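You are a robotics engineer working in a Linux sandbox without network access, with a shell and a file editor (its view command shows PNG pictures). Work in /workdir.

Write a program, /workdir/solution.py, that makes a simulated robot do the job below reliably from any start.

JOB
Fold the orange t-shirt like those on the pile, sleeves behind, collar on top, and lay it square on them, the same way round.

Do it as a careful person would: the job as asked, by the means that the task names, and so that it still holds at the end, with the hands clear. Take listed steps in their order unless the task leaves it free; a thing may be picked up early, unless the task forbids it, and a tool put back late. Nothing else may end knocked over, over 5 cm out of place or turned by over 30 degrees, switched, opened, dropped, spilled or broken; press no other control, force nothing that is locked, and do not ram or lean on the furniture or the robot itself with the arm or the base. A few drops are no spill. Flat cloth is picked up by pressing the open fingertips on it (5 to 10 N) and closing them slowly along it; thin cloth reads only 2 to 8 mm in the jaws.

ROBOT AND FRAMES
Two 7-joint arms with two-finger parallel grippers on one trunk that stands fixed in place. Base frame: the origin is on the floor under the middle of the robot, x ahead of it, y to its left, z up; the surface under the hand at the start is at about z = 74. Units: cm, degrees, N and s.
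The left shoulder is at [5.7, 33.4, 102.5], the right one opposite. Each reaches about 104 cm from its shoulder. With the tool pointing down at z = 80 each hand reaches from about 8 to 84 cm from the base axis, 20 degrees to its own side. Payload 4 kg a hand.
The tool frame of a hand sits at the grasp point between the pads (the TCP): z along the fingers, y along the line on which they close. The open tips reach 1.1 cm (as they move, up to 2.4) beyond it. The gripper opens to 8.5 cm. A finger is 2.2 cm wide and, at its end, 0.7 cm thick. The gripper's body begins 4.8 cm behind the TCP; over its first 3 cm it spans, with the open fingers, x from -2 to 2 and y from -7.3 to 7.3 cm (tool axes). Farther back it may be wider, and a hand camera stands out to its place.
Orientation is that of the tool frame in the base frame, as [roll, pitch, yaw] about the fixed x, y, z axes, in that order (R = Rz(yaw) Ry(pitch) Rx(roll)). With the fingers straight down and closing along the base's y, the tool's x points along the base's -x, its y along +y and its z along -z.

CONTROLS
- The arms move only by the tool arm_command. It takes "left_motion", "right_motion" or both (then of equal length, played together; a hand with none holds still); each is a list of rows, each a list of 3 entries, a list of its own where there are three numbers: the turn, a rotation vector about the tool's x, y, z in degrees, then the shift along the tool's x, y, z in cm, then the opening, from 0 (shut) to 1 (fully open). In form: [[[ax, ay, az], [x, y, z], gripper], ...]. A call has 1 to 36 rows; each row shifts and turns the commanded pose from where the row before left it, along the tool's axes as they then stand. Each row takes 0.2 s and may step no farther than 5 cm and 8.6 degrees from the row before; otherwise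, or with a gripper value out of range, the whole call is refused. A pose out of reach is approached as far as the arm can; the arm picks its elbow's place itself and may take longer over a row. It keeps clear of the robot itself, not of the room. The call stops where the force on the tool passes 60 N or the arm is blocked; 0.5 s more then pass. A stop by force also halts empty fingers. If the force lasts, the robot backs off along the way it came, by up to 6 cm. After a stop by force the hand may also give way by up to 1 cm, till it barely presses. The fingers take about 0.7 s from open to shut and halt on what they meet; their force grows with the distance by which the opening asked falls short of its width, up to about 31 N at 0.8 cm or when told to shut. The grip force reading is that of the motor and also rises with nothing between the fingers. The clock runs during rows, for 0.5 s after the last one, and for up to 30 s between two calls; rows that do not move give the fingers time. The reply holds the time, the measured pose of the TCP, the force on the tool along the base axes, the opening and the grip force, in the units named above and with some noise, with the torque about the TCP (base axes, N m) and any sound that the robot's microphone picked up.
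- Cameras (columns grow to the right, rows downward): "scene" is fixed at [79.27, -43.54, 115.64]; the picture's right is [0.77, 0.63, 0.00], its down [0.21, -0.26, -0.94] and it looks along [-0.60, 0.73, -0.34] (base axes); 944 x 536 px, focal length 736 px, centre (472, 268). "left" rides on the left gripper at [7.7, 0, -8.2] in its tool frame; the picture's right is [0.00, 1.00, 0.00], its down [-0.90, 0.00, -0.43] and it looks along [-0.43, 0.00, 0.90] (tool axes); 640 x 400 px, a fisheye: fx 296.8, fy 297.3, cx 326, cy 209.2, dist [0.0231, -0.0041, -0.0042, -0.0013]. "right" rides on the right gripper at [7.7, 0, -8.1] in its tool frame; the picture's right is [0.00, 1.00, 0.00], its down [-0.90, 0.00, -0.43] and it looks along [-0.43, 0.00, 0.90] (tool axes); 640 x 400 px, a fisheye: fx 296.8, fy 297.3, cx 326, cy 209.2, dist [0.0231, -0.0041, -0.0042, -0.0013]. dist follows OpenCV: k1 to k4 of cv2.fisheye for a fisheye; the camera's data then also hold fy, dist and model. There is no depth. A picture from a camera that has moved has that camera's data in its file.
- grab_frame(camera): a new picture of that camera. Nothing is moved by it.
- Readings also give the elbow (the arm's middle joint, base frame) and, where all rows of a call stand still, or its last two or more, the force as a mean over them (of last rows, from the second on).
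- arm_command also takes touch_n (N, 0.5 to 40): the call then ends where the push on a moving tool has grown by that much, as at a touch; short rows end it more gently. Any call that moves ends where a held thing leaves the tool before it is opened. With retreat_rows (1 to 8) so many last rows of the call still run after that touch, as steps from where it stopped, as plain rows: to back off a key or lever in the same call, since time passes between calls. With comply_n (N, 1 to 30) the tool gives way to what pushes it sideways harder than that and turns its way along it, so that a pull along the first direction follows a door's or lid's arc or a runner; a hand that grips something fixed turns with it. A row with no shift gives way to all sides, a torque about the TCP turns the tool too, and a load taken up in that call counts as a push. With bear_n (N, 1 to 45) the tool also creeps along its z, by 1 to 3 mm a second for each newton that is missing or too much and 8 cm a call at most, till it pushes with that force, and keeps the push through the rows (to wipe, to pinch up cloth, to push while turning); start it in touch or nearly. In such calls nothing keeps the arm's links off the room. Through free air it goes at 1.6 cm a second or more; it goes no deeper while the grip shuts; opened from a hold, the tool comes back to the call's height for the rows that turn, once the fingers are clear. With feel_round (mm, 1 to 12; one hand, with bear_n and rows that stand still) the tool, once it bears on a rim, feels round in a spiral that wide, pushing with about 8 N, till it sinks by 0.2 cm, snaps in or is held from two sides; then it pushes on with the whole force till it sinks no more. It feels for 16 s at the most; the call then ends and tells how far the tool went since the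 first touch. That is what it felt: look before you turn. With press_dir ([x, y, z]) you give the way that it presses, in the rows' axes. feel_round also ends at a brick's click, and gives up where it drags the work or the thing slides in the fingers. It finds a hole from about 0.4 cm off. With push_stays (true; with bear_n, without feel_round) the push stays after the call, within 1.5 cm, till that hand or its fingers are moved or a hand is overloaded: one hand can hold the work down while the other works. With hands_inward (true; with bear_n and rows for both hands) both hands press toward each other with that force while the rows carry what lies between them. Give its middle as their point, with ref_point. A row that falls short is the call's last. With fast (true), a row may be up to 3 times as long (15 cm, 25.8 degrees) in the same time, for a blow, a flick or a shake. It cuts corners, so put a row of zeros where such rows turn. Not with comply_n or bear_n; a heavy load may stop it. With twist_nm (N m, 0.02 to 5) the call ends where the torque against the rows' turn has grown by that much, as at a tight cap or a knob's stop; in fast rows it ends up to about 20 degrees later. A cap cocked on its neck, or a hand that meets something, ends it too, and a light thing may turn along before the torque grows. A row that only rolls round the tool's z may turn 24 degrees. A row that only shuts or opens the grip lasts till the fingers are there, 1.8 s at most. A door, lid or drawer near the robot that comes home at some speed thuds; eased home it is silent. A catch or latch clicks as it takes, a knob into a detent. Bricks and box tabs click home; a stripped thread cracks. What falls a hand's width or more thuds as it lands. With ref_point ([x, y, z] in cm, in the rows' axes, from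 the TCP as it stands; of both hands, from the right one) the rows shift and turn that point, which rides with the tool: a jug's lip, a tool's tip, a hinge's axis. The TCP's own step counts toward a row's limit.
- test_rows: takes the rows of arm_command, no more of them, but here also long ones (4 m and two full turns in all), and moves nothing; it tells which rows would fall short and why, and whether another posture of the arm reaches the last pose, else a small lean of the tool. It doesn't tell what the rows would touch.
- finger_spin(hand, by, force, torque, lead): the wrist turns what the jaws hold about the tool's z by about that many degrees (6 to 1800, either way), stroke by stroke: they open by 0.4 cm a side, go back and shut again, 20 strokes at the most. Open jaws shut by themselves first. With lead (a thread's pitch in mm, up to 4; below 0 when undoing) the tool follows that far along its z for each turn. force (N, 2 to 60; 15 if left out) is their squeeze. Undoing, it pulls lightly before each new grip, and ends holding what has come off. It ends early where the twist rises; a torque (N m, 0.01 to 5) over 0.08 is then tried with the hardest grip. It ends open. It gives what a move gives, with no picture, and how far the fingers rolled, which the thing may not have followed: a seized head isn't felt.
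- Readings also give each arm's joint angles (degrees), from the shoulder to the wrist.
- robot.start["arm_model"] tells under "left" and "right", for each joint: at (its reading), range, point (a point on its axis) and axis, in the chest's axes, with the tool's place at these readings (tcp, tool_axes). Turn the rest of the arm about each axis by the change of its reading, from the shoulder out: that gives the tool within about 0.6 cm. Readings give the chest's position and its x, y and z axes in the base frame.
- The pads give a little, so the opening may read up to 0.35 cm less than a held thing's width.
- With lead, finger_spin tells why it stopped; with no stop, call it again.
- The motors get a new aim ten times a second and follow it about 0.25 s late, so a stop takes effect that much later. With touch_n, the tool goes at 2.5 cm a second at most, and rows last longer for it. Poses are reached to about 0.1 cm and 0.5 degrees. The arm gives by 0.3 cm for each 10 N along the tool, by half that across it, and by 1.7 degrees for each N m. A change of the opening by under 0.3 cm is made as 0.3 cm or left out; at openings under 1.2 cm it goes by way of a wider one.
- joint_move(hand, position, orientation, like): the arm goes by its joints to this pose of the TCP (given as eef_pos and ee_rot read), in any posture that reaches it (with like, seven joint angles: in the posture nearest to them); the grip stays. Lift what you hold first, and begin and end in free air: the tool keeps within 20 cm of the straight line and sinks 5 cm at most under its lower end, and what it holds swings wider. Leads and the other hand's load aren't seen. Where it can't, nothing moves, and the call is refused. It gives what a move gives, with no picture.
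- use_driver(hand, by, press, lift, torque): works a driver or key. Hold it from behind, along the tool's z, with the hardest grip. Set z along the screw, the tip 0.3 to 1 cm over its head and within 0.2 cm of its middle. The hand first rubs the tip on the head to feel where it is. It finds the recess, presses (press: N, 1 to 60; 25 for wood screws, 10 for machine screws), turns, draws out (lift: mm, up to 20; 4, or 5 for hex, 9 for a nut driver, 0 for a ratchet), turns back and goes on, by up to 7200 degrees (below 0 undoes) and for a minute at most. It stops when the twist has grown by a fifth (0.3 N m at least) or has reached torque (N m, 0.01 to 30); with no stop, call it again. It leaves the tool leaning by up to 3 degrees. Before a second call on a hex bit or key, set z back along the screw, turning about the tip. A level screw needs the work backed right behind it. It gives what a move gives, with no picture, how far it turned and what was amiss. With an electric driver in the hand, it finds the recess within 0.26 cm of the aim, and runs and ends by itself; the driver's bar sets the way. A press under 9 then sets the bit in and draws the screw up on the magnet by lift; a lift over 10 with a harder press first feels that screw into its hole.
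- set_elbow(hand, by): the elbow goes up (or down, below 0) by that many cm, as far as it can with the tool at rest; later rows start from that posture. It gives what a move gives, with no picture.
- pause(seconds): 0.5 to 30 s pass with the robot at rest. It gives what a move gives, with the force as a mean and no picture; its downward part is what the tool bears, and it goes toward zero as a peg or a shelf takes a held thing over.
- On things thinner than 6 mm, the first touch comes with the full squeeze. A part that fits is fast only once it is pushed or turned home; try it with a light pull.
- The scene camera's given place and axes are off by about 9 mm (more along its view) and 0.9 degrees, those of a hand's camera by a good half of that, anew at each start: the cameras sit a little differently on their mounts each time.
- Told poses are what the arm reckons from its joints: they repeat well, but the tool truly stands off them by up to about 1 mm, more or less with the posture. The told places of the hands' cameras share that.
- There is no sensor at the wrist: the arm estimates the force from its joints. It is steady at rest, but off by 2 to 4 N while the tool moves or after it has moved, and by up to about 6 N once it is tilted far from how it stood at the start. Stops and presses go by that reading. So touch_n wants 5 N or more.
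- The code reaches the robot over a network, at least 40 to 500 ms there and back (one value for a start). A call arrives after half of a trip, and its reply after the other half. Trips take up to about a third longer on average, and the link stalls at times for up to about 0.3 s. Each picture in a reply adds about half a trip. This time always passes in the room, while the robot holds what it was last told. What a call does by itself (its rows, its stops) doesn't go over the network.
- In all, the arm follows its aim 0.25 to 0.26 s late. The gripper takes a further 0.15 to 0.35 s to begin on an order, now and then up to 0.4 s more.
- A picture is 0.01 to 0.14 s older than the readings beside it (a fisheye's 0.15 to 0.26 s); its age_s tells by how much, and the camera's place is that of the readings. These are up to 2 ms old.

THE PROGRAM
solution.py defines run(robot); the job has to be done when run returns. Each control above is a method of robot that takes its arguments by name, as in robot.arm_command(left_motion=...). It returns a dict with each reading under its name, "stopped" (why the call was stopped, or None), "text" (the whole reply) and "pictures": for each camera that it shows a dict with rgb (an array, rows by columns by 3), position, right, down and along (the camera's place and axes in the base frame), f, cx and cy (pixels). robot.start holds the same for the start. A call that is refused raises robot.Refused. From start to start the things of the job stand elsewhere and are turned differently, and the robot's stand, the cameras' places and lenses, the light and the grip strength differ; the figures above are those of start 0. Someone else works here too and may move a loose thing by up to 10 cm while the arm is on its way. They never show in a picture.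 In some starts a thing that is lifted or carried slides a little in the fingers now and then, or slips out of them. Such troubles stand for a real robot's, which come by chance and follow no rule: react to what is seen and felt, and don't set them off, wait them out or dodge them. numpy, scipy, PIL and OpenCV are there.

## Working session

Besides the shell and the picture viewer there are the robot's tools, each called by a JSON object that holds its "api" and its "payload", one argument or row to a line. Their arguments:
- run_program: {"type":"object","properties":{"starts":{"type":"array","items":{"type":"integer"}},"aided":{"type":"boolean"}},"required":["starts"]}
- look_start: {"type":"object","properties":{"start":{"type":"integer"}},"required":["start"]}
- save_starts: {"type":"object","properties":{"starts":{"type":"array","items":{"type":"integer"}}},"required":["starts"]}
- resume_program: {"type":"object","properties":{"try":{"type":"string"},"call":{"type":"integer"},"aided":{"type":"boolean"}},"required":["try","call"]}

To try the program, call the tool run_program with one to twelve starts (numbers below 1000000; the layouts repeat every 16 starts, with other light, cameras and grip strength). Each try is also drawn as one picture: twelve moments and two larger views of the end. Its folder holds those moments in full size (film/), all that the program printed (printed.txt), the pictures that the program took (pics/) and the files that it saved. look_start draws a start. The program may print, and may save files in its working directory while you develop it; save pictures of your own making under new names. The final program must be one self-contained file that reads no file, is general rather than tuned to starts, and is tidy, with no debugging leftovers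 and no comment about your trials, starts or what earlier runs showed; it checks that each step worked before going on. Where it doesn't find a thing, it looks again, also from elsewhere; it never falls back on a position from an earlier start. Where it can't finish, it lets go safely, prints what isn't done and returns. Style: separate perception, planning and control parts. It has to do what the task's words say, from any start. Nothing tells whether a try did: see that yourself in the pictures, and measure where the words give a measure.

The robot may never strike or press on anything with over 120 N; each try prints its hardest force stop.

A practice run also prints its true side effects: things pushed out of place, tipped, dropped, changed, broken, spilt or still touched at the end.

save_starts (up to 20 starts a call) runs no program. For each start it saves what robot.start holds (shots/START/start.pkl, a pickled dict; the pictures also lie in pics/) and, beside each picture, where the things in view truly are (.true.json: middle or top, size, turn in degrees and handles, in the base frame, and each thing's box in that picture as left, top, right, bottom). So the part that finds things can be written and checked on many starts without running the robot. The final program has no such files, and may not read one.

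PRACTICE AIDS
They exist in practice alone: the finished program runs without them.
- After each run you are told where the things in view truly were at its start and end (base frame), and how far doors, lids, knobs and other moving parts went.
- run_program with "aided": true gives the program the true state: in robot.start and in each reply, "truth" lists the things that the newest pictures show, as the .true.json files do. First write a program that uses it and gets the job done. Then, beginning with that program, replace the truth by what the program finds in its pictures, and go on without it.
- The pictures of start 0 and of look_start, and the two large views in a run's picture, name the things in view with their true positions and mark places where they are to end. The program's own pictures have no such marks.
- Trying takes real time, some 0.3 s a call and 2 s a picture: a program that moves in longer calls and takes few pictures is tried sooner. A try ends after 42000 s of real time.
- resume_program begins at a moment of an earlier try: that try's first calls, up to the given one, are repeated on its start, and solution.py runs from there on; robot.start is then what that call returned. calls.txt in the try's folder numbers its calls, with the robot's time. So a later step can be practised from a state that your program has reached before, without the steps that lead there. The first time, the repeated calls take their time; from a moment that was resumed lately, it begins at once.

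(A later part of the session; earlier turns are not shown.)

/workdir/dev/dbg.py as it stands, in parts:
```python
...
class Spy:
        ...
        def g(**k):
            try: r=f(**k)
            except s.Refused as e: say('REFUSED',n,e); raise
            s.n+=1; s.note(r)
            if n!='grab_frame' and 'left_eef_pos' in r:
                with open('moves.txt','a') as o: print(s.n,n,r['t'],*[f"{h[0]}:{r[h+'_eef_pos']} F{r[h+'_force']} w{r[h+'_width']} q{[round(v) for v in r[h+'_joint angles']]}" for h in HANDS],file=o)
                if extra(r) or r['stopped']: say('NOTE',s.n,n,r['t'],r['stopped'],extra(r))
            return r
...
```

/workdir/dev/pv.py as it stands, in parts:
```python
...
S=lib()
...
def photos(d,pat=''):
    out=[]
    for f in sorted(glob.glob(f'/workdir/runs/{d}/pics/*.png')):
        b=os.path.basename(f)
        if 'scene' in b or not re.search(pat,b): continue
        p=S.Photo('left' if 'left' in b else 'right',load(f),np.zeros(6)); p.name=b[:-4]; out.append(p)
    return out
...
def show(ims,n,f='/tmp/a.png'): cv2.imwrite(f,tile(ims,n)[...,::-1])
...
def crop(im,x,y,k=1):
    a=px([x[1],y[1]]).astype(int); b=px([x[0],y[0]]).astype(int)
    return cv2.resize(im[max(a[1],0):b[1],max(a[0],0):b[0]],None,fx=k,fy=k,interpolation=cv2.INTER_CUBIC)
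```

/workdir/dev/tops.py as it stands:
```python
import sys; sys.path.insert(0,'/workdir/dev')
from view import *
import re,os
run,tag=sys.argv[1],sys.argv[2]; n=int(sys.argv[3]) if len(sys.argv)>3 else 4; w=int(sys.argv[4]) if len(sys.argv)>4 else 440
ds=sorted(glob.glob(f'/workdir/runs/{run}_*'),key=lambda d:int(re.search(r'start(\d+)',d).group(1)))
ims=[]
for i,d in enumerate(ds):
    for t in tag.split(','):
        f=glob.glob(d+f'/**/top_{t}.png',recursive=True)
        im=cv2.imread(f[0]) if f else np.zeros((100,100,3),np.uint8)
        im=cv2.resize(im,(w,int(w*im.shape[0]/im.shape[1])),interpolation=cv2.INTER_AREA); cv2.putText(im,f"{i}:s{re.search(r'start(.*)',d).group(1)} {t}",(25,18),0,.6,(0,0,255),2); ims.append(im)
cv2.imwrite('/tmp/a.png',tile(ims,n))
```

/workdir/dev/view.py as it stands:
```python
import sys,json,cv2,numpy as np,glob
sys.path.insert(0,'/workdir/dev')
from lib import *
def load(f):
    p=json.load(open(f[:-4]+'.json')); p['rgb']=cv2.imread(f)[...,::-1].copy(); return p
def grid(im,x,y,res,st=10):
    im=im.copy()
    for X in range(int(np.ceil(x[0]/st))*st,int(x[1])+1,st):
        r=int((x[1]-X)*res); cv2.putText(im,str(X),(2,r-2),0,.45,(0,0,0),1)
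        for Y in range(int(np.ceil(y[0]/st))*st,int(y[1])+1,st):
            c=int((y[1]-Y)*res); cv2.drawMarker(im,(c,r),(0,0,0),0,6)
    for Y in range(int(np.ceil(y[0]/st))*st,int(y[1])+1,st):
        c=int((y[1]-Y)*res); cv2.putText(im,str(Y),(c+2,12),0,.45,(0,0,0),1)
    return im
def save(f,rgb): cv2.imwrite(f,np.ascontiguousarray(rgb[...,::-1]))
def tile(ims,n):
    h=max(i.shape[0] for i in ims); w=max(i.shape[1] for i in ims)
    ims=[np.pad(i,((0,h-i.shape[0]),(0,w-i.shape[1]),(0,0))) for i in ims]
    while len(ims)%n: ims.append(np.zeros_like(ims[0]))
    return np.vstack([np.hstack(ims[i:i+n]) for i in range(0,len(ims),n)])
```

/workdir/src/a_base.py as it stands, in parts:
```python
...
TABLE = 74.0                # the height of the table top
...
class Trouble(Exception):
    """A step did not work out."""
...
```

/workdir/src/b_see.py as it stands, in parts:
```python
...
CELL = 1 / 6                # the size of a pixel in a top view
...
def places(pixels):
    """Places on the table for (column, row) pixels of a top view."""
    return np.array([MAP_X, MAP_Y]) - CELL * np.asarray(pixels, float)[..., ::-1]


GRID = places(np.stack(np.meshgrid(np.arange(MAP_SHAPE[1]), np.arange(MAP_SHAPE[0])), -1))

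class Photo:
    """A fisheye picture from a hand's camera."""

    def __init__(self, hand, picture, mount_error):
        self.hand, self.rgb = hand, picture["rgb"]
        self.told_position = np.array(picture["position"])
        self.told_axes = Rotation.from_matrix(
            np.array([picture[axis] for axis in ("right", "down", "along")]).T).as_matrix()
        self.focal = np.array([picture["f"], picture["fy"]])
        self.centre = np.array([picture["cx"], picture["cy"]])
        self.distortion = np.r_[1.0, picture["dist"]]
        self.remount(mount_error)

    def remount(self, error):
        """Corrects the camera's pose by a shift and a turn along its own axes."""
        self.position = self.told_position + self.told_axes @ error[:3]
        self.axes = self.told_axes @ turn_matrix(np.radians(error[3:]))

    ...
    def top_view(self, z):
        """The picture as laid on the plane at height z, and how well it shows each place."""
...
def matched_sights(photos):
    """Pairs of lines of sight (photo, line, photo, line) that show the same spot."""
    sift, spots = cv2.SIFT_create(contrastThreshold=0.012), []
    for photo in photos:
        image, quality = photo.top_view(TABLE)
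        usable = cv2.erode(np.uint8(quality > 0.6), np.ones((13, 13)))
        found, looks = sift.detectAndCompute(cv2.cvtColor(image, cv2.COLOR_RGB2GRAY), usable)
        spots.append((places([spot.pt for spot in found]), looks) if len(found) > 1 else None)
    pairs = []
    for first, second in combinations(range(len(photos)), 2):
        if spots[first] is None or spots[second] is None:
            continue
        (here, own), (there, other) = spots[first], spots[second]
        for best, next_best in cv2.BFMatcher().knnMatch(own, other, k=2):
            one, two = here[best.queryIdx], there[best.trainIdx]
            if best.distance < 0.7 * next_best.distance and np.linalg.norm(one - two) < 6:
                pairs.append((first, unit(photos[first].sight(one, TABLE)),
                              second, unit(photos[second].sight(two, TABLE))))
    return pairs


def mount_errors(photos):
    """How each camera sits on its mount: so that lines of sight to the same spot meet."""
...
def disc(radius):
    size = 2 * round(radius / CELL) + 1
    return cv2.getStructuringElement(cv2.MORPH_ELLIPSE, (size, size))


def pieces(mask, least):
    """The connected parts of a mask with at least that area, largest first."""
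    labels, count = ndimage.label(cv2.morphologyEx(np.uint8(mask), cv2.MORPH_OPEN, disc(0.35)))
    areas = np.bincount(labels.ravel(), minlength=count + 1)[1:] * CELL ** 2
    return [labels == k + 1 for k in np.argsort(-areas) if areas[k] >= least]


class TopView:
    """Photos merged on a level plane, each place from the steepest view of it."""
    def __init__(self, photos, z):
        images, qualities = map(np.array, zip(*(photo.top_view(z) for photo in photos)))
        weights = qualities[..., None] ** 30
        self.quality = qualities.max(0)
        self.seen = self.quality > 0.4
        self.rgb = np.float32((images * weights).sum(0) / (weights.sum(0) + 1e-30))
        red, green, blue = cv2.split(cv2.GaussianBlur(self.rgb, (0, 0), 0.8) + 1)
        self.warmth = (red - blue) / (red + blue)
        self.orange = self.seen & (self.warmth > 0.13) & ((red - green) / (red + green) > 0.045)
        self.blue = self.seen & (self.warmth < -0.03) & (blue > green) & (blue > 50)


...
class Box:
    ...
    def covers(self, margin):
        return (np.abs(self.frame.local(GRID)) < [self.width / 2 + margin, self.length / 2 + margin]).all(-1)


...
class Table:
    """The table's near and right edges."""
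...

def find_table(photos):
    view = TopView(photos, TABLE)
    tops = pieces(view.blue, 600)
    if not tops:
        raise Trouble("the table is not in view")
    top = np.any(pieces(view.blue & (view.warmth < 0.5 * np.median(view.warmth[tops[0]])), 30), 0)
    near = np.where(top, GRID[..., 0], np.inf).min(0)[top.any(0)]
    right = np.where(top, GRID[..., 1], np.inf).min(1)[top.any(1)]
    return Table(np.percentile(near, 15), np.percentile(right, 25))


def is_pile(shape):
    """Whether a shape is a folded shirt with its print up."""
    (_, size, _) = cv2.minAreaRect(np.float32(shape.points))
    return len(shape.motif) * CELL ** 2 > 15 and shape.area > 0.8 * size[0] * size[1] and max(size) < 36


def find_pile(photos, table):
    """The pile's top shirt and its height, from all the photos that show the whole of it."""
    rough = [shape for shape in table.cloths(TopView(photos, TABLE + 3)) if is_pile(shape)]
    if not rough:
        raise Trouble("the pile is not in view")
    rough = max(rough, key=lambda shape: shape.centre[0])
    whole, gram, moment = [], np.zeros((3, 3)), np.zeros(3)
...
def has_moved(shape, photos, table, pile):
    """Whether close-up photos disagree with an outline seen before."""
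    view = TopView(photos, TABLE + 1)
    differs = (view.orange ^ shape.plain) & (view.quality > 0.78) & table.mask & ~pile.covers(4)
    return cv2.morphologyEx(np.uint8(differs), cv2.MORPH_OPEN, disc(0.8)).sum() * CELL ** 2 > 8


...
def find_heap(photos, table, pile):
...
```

```bash
cd /workdir; python3 dev/tops.py 012 a,b,c,d 8 240
```

```text
(no output)
```

View /tmp/a.png

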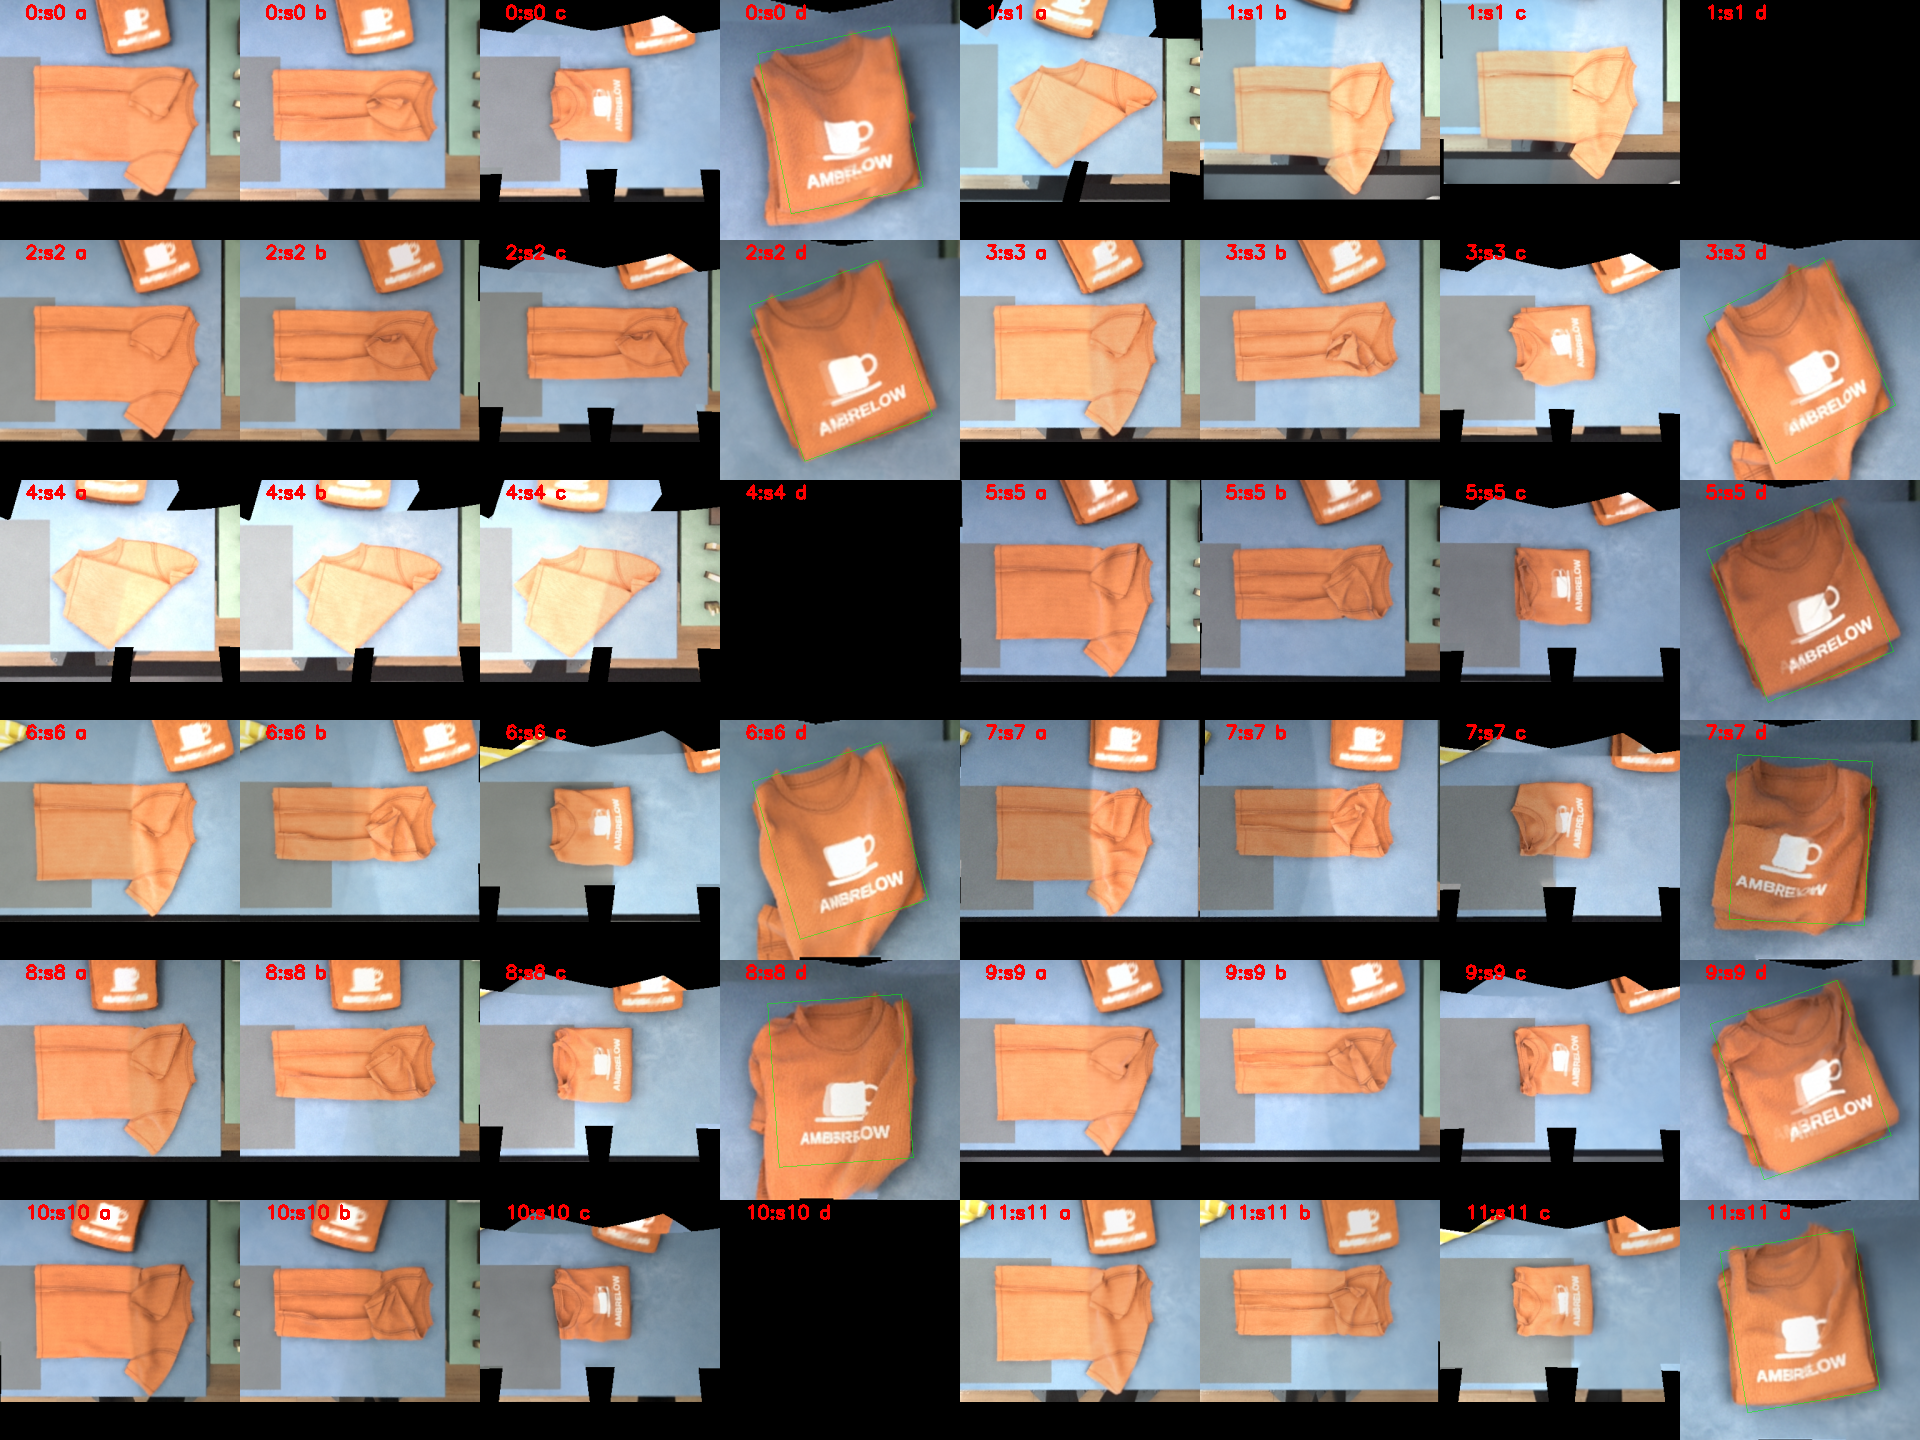

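```bash
cd /workdir; cat > /tmp/t.py <<'EOF'
import sys,time; sys.path.insert(0,'/workdir/dev')
from pv import *
np.set_printoptions(precision=2,suppress=True,linewidth=170)
ims=[]
for s in (1,4):
    P=photos(f'012_start{s}')
    ims+=[cv2.resize(p.rgb,None,fx=.7,fy=.7,interpolation=cv2.INTER_AREA) for p in (P[2],P[3],P[8],P[9])]
show(ims,4)
for d in sorted(glob.glob('/workdir/runs/0[01][72]_start*')):
    P=photos(os.path.basename(d)); out=[]
    for h in ('left','right'):
        v=[]
        for p in [p for p in P if p.hand==h][1:8]:
            im,q=p.top_view(74.5); r,g,b=cv2.split(cv2.GaussianBlur(np.float32(im),(0,0),.8)+1); w=(r-b)/(r+b)
            m=(q>.7)&(S.GRID[...,0]>28)&(S.GRID[...,0]<56)&(S.GRID[...,1]>-18)&(S.GRID[...,1]<20)&(w>.08)
            m=cv2.erode(np.uint8(m),np.ones((9,9)))>0
            mm=(q>.55)&(S.GRID[...,0]>32)&(S.GRID[...,0]<50)&(S.GRID[...,1]>32)&(S.GRID[...,1]<50)
            if m.sum()>3000: v.append([np.percentile(w[m],5),np.median(w[m]),np.percentile(((r-g)/(r+g))[m],2),np.median(w[mm]) if mm.sum()>500 else np.nan])
        v=np.array(v)
        if len(v): out+=[h[0],np.array([v[:,0].min(),v[:,1].min(),v[:,1].max(),v[:,2].min(),np.nanmax(np.r_[v[:,3],-1])])]
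    print(os.path.basename(d),*out)
EOF
python3 /tmp/t.py
```

```text
002_start1
007_start100 l [ 0.25  0.29  0.29  0.11 -0.02] r [0.26 0.32 0.32 0.12 0.02]
007_start116 l [ 0.39  0.43  0.43  0.21 -0.03] r [ 0.37  0.41  0.41  0.19 -0.04]
007_start132 l [ 0.23  0.27  0.27  0.08 -0.04] r [ 0.25  0.31  0.31  0.12 -0.05]
007_start148 l [0.4  0.45 0.45 0.2  0.05] r [ 0.38  0.41  0.41  0.19 -0.01]
007_start164 l [0.27 0.31 0.31 0.11 0.07] r [0.24 0.29 0.29 0.09 0.04]
007_start180 l [0.34 0.39 0.39 0.15 0.01] r [ 0.35  0.39  0.39  0.18 -0.02]
007_start20
007_start36 l [0.38 0.4  0.4  0.2  0.  ] r [0.37 0.41 0.41 0.16 0.02]
007_start4 l [0.17 0.21 0.21 0.05 0.23] r [0.2  0.23 0.23 0.06 0.05]
007_start52 l [0.27 0.32 0.32 0.09 0.05] r [0.35 0.39 0.39 0.17 0.09]
007_start68 l [0.33 0.36 0.36 0.17 0.35] r [0.35 0.39 0.39 0.18 0.37]
007_start84 l [ 0.23  0.25  0.25  0.1  -0.02] r [0.22 0.24 0.24 0.09 0.13]
012_start0 l [ 0.22  0.26  0.44  0.06 -0.02] r [ 0.24  0.27  0.42  0.09 -0.02]
012_start1 l [ 0.12  0.16  0.34  0.02 -0.1 ] r [0.17 0.22 0.39 0.03 0.01]
012_start10 l [ 0.35  0.37  0.47  0.16 -0.02] r [ 0.39  0.43  0.48  0.21 -0.01]
012_start11 l [ 0.21  0.23  0.42  0.06 -0.02] r [ 0.26  0.29  0.42  0.11 -0.02]
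012_start2 l [ 0.36  0.38  0.47  0.18 -0.  ] r [0.34 0.36 0.48 0.17 0.01]
012_start3 l [ 0.23  0.25  0.39  0.09 -0.02] r [ 0.19  0.21  0.37  0.06 -0.  ]
012_start4 l [ 0.09  0.11  0.31 -0.   -0.01] r [ 0.1   0.13  0.26 -0.    0.02]
012_start5 l [ 0.38  0.4   0.45  0.21 -0.03] r [ 0.28  0.35  0.44  0.11 -0.04]
012_start6 l [0.24 0.26 0.45 0.09 0.  ] r [0.26 0.29 0.42 0.1  0.01]
012_start7 l [ 0.24  0.28  0.43  0.1  -0.03] r [0.24 0.29 0.42 0.08 0.  ]
012_start8 l [ 0.24  0.27  0.39  0.1  -0.  ] r [0.27 0.3  0.44 0.12 0.01]
012_start9 l [ 0.24  0.27  0.42  0.1  -0.02] r [ 0.26  0.31  0.33  0.11 -1.  ]
```

View /tmp/a.png

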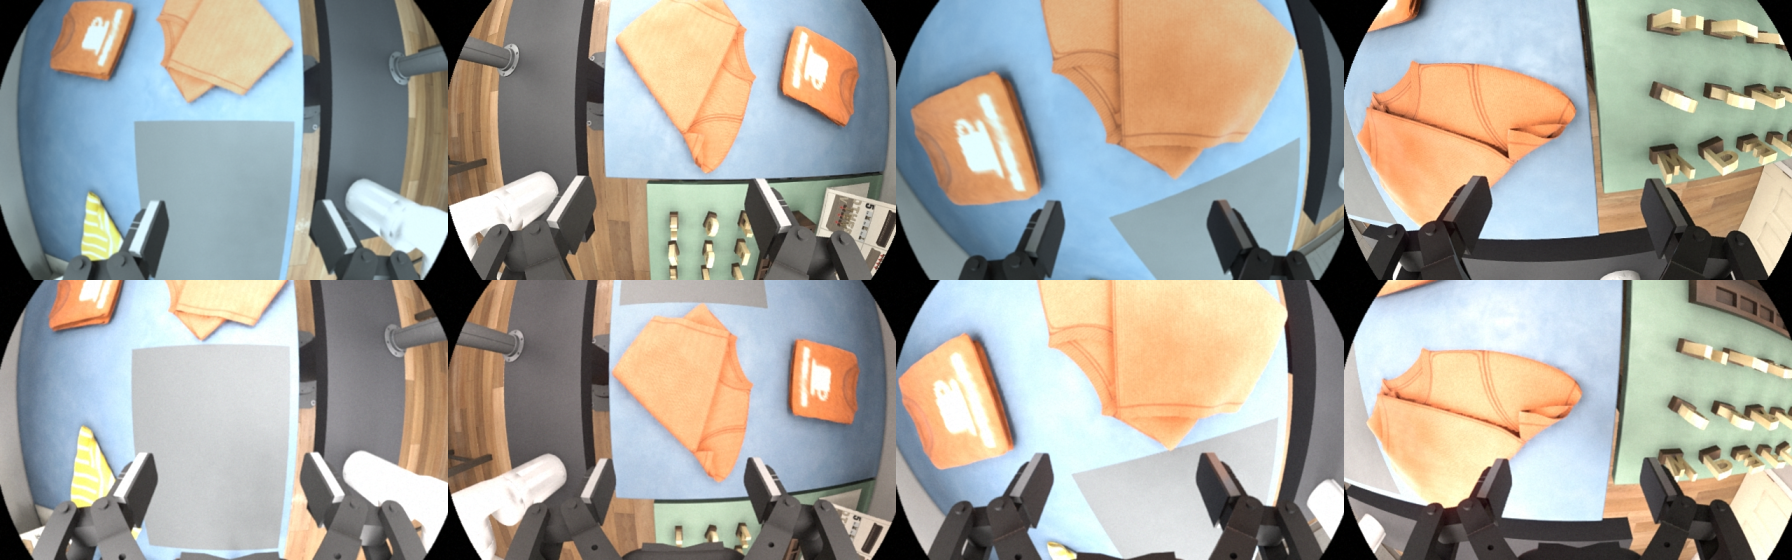

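```bash
cd /workdir; cat > /tmp/t.py <<'EOF'
import sys,time; sys.path.insert(0,'/workdir/dev')
from pv import *
np.set_printoptions(precision=2,suppress=True,linewidth=170)
R=[]
for d in sorted(glob.glob('/workdir/runs/007_start*'))+sorted(glob.glob('/workdir/runs/012_start*')):
    P=photos(os.path.basename(d))
    for h in ('left','right'):
        F=[];M=[]
        for p in [p for p in P if p.hand==h][:(1 if '007' in d else 8)]:
            c=int(p.centre[0]); reg=np.float32(p.rgb[330:,c-230:c+230]).reshape(-1,3); v=reg.sum(1); g=np.median(reg[v<np.percentile(v,35)],0) ; g=reg[v<np.percentile(v,35)].mean(0)
            F.append([(g[0]-g[2])/(g[0]+g[2]),g.mean()])
        for p in [p for p in P if p.hand==h][:8]:
            im,q=p.top_view(74.5); r,g,b=cv2.split(np.float32(im)+1); w=(r-b)/(r+b)
            mm=(q>.5)&(S.GRID[...,0]>32)&(S.GRID[...,0]<50)&(S.GRID[...,1]>30)&(S.GRID[...,1]<50)
            if mm.sum()>500: M.append(np.median(w[mm]))
        F=np.array(F)
        if M: R.append([np.median(F[:,0]),F[:,0].std(),np.median(F[:,1]),np.median(M)])
R=np.array(R); R=R[abs(R[:,3])<.15]; print(R[np.argsort(R[:,3])].T); print((R[:,0]-R[:,3]).mean(),(R[:,0]-R[:,3]).std(),R[:,3].std())
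EOF
python3 /tmp/t.py
```

```text
[[-0.07 -0.02  0.    0.01  0.02  0.02  0.01  0.02  0.02  0.03  0.02  0.03  0.03  0.04  0.03  0.06  0.03  0.04  0.04  0.05  0.04  0.08  0.05  0.05  0.06  0.05  0.07
   0.06  0.08  0.07  0.09  0.08  0.08  0.08  0.1   0.09  0.1   0.01  0.12  0.12  0.14  0.05  0.1   0.09]
 [ 0.01  0.    0.    0.01  0.    0.01  0.    0.02  0.02  0.    0.02  0.02  0.02  0.01  0.    0.    0.02  0.02  0.01  0.02  0.01  0.    0.01  0.01  0.03  0.    0.01
   0.02  0.02  0.02  0.01  0.    0.01  0.    0.    0.01  0.    0.    0.    0.    0.    0.    0.    0.  ]
 [53.86 32.08 37.59 32.64 25.81 28.55 46.35 30.44 32.15 29.75 45.02 45.13 39.97 38.89 42.18 29.03 40.48 37.69 36.07 20.62 58.58 25.44 45.82 36.68 33.81 29.94 37.24
  42.46 42.25 38.7  31.54 35.35 30.24 39.21 27.98 45.65 32.56 44.44 38.19 36.43 43.78 49.63 40.67 43.19]
 [-0.1  -0.07 -0.05 -0.04 -0.04 -0.04 -0.04 -0.03 -0.03 -0.03 -0.02 -0.02 -0.02 -0.02 -0.02 -0.02 -0.02 -0.02 -0.02 -0.01 -0.01 -0.01 -0.01 -0.    0.    0.    0.
   0.    0.    0.01  0.01  0.01  0.01  0.01  0.02  0.02  0.03  0.04  0.04  0.05  0.07  0.12  0.13  0.13]]
0.051741067 0.031473506 0.04614254
```

```bash
cd /workdir; python3 - <<'EOF'
import sys; sys.path.insert(0,'dev')
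from pv import *
ims=[]
for t in 'ab':
  for s in (2,0,5,7,11):
    im=cv2.imread(f'runs/012_start{s}/top_{t}.png')[70:(290 if t=='a' else 210),40:330,::-1]
    g=cv2.cvtColor(im,cv2.COLOR_RGB2GRAY).astype(np.float32); d=g-cv2.GaussianBlur(g,(0,0),8); im=np.clip(im*.85+d[...,None]*1.5,0,255).astype(np.uint8)
    ims.append(cv2.resize(im,None,fx=1.3,fy=1.3,interpolation=cv2.INTER_CUBIC))
cv2.imwrite('/tmp/a.png',np.vstack([np.hstack(ims[:5]),np.hstack(ims[5:])])[...,::-1])
EOF
for s in 2 0 3 6 5 7 8 9 10 11; do grep -h '^a call' runs/012_start$s/log.txt | cut -c1-150; done; cat runs/012_start9/moves.txt | head -20 | cut -c1-60
```

```text
a call 29 TRUTH [[31.2, 20.6, 74.2], [50.6, 20.5, 75.6], [42.8, -13.6, 74.9], [21.7, -12.3, 73.9]] neck [46.2, -21.7, 74.2] top 76.0 real 398
a call 29 TRUTH [[31.3, 21.7, 74.2], [50.4, 21.6, 75.4], [42.5, -12.6, 74.9], [21.6, -11.5, 73.6]] neck [45.9, -20.5, 74.2] top 76.6 real 346
a call 29 TRUTH [[31.5, 20.4, 74.2], [50.0, 20.5, 75.7], [42.9, -13.7, 74.8], [21.9, -11.9, 73.9]] neck [46.2, -21.3, 74.2] top 76.3 real 341
a call 29 TRUTH [[27.9, 19.9, 74.2], [47.6, 20.4, 75.9], [39.9, -13.8, 74.9], [19.0, -11.9, 74.1]] neck [43.2, -21.2, 74.2] top 76.8 real 361
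a call 29 TRUTH [[28.5, 26.2, 74.2], [47.2, 26.4, 75.6], [40.2, -8.0, 74.7], [19.4, -5.3, 74.1]] neck [43.6, -14.4, 74.2] top 77.4 real 337
a call 29 TRUTH [[29.4, 20.2, 74.2], [48.0, 20.1, 75.6], [39.6, -14.1, 75.1], [20.0, -11.5, 75.0]] neck [43.0, -20.4, 74.2] top 77.4 real 371
a call 29 TRUTH [[28.2, 19.9, 74.2], [47.8, 20.4, 75.6], [40.4, -13.7, 74.8], [19.9, -11.7, 74.1]] neck [43.8, -21.2, 74.2] top 77.0 real 366
a call 57 TRUTH [[26.7, 20.0, 74.2], [46.2, 20.4, 75.5], [38.5, -13.7, 75.0], [19.1, -9.1, 74.1]] neck [41.4, -21.3, 74.3] top 77.0 real 378
a call 29 TRUTH [[34.1, 26.2, 74.2], [52.8, 26.5, 75.5], [45.0, -7.7, 74.6], [25.1, -4.5, 74.1]] neck [48.9, -14.6, 74.2] top 76.8 real 371
a call 29 TRUTH [[36.8, 19.8, 74.2], [56.3, 20.2, 75.7], [48.5, -13.8, 74.7], [27.9, -13.1, 74.2]] neck [51.8, -20.8, 74.3] top 77.1 real 340
1 joint_move 3.9 l:[38.0, 20.68, 106.29] F[0.5, 1.0, -0.6] w
2 joint_move 7.6 l:[38.02, 20.68, 106.29] F[0.9, 1.2, -0.4] 
3 arm_command 8.6 l:[38.02, 20.68, 106.29] F[0.9, 1.4, -0.4]
4 arm_command 9.8 l:[38.02, 20.68, 106.29] F[0.8, 1.4, -0.4]
7 arm_command 14.1 l:[57.14, 5.97, 102.19] F[0.0, -0.1, -0.3
8 arm_command 15.4 l:[57.09, 5.99, 102.23] F[-0.3, -0.1, -0.
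11 arm_command 19.7 l:[39.98, 12.98, 109.45] F[-1.0, -0.4, -
12 arm_command 20.9 l:[40.02, 12.97, 109.42] F[-1.1, -0.4, -
15 joint_move 34.1 l:[38.0, 11.75, 106.34] F[1.4, 0.9, -1.0]
16 joint_move 46.0 l:[37.99, 11.76, 106.33] F[0.6, 1.0, -0.5
17 arm_command 47.0 l:[38.0, 11.76, 106.33] F[0.6, 1.0, -0.4
18 arm_command 48.2 l:[38.0, 11.76, 106.33] F[0.7, 1.1, -0.5
21 arm_command 52.7 l:[57.15, -3.02, 102.23] F[-2.4, 1.0, -2
22 arm_command 53.9 l:[57.1, -3.0, 102.24] F[-1.3, 0.0, -2.1
25 arm_command 58.6 l:[40.01, 4.04, 109.41] F[0.2, -1.1, -2.
26 arm_command 59.8 l:[40.03, 4.03, 109.39] F[0.2, -1.0, -2.
29 joint_move 76.5 l:[38.01, 29.75, 106.26] F[-0.3, 0.1, -0.
30 joint_move 86.0 l:[38.01, 29.75, 106.26] F[-0.5, -0.5, -1
31 arm_command 87.0 l:[38.01, 29.75, 106.26] F[-0.5, -0.6, -
32 arm_command 88.2 l:[38.01, 29.74, 106.26] F[-0.6, -0.5, -
```

View /tmp/a.png

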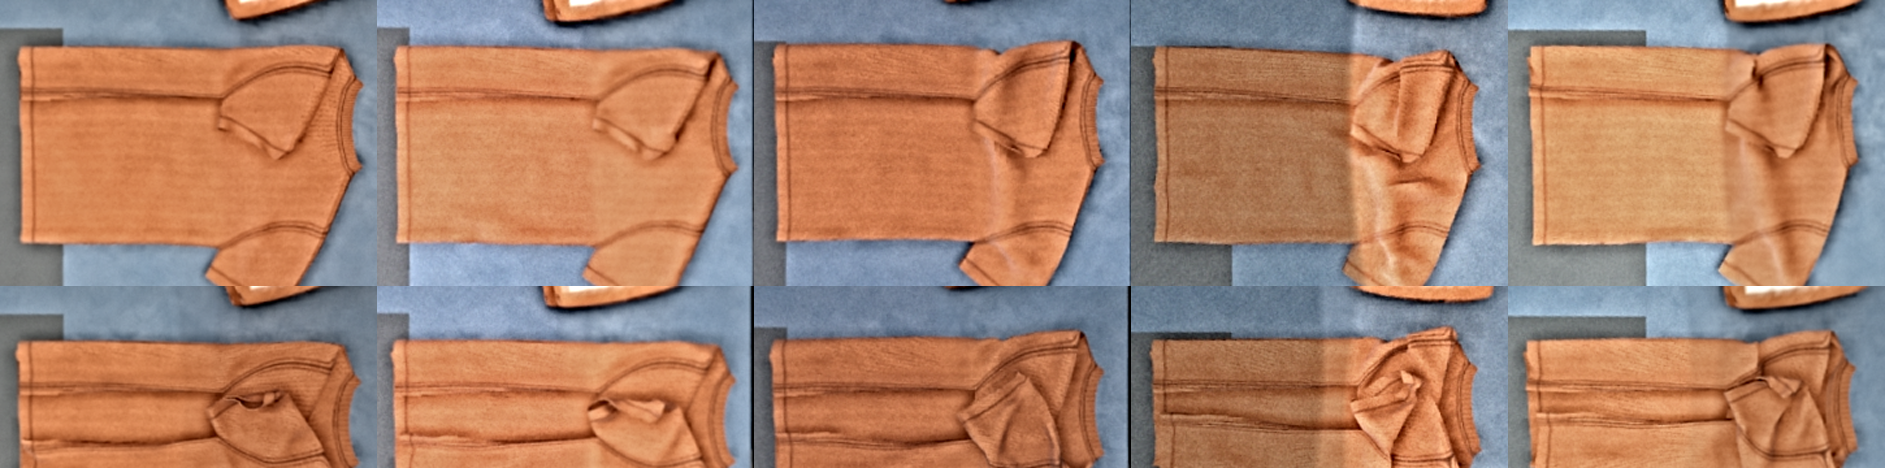

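```bash
cd /workdir; python3 - <<'EOF'
import re
s=open('src/b_see.py').read()
s=s.replace('''        self.hand, self.rgb = hand, picture["rgb"]
''','''        self.hand, self.rgb = hand, balanced(picture["rgb"])
''')
s=s.replace('''class Photo:''','''def balanced(rgb):
    """A hand camera's picture without its colour cast, judged by the dark gripper at its foot."""
    foot = np.float32(rgb[-70:, 100:-100]).reshape(-1, 3)
    gripper = foot[foot.sum(1) <= np.percentile(foot.sum(1), 35)].mean(0) / [1.06, 1.0, 0.94] + 1e-3
    return np.float32(rgb * np.clip(gripper.mean() / gripper, 0.8, 1.25))


class Photo:''')
s=s.replace("cv2.cvtColor(image, cv2.COLOR_RGB2GRAY), usable)","np.uint8(image.mean(-1).clip(0, 255)), usable)")
s=s.replace('''        self.orange = self.seen & (self.warmth > 0.13) & ((red - green) / (red + green) > 0.045)
        self.blue = self.seen & (self.warmth < -0.03) & (blue > green) & (blue > 50)
''','''        least = np.maximum(0.06, 0.4 * cv2.dilate(self.warmth, disc(0.5)))
        self.orange = self.seen & (self.warmth > least) & (red > 0.9 * green)
''').replace("red, green, blue = cv2.split(cv2.GaussianBlur(self.rgb, (0, 0), 0.8) + 1)","red, green, blue = cv2.split(cv2.GaussianBlur(self.rgb, (0, 0), 0.8) + 1)")
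a=s.index("def find_table"); b=s.index("def is_pile")
s=s[:a]+'''def find_table(photos):
    """The edges are where the blue of the table top falls off along a whole line."""
    view = TopView(photos, TABLE)
    tops = pieces(view.seen & (view.warmth < -0.08), 400)
    if not tops:
        raise Trouble("the table is not in view")
    row, column = np.median(np.nonzero(tops[0]), axis=1).astype(int)
    blue = np.where(view.seen, view.rgb[..., 2] + 5, np.nan)

    def first_fall(band, start):
        """The first row after start across which the band grows darker."""
        falls = np.nan_to_num(band[6:] / band[:-6], nan=1.0)
        found = np.flatnonzero(np.median(falls, axis=1)[start:] < 0.75)
        if not len(found):
            raise Trouble("the table's edge is not in view")
        return start + found[0] + 6

    right = first_fall(blue[int(30 / CELL):int(70 / CELL)].T, column)
    near = first_fall(blue[:, right - int(50 / CELL):right], row)
    return Table(*places([right, near]))


'''+s[b:]
s=s.replace('''    differs = (view.orange ^ shape.plain) & (view.quality > 0.78) & table.mask & ~pile.covers(4)
''','''    differs = (shape.plain & (view.warmth < 0.02)) | (~shape.mask & (view.warmth > 0.15))
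    differs &= (view.quality > 0.78) & table.mask & ~pile.covers(4)
''')
open('src/b_see.py','w').write(s)
EOF
cat > dev/chk.py <<'EOF'
import sys,time; sys.path.insert(0,'/workdir/dev')
from pv import *
np.set_printoptions(precision=1,suppress=True,linewidth=170)
OFF=[(0,0),(0,-5),(0,-5),(0,-5),(0,-15),(-5,5),(-5,-15),(-5,-10),(-5,-5),(-5,-5),(0,5),(5,-15),(-5,5),(5,-5),(0,-5),(0,0)]
ims=[]
for d in sys.argv[1:]:
    s=int(d.split('start')[1]); A=photos(d); P=A[2:8]; e=S.mount_errors(P)
    for p in A: p.remount(e[p.hand])
    tb=S.find_table(P); out=[d,np.array([tb.near-22.5,tb.right+24])-OFF[s%16]]
    try:
        box,z=S.find_pile(P,tb); h=S.find_heap(P,tb,box)
        out+=[np.r_[box.frame.origin,box.frame.angle,box.width,box.length,z],np.r_[h.hem.origin,h.hem.angle,h.sleeve],round(h.shape.area),S.has_moved(h.shape,A[8:10],tb,box)]
    except S.Trouble as t: out.append(t)
    print(*out)
    v=S.TopView(P,75); im=v.rgb.clip(0,255).astype(np.uint8)
    cv2.drawContours(im,cv2.findContours(np.uint8(v.orange&tb.mask),1,1)[0],-1,(0,0,0),1); ims.append(cv2.resize(crop(im,(12,95),(-45,45)),None,fx=.58,fy=.58,interpolation=cv2.INTER_AREA))
show(ims,6)
EOF
python3 dev/chk.py $(cd runs; ls -d 012_*)
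```

```text
012_start0 [0.3 0.2] [70.5 -4.5 11.3 17.8 21.8 77.7] [ 50.1  12.1  74.9  48.3 -20.5] 668 False
012_start1 [0.5 0. ] [ 72.   -5.  -15.6  18.1  21.9  77.5] [ 52.1   4.7  64.6  44.4 -27.2] 665 False
012_start10 [0.5 0. ] [ 74.2   6.3 -14.3  17.9  22.2  76.8] [ 49.   17.2  71.8  45.4 -15.2] 666 False
012_start11 [0.7 0.3] [ 75.6 -12.2   9.2  17.8  21.3  78.1] [ 55.1  -0.2  68.7  49.5 -32.5] 670 False
012_start2 [0.7 0. ] [ 71.7 -12.   19.3  17.9  22.   77.4] [ 49.5   5.1  69.7  44.7 -27.3] 666 False
012_start3 [0.7 0.2] [71.7 -7.1 25.5 17.8 21.9 77.4] [ 53.4  14.8  69.8  48.8 -17.2] 670 False
012_start4 [0.7 0.2] [ 73.8 -11.5  -4.7  17.6  21.6  77.9] [ 49.8  -2.1  73.   46.9 -34. ] 665 False
012_start5 [0.7 0.2] [71.   0.1 20.8 17.8 22.3 76.4] [ 44.8  18.5  72.4  41.8 -13.8] 668 False
012_start6 [ 0.3 -0.2] [ 68.  -20.9  16.1  18.   21.9  77.7] [ 46.3  -2.5  73.9  43.9 -34.8] 672 False
012_start7 [0.8 0.2] [ 68.7 -14.   -3.   17.8  22.1  76.9] [ 48.1   2.3  66.8  41.7 -29.8] 661 False
012_start8 [0.5 0. ] [68.2 -3.3  3.8 17.8 22.  77.2] [ 45.5  15.5  70.   41.  -16.8] 673 False
012_start9 [0.7 0.2] the pile is not seen from two sides
```

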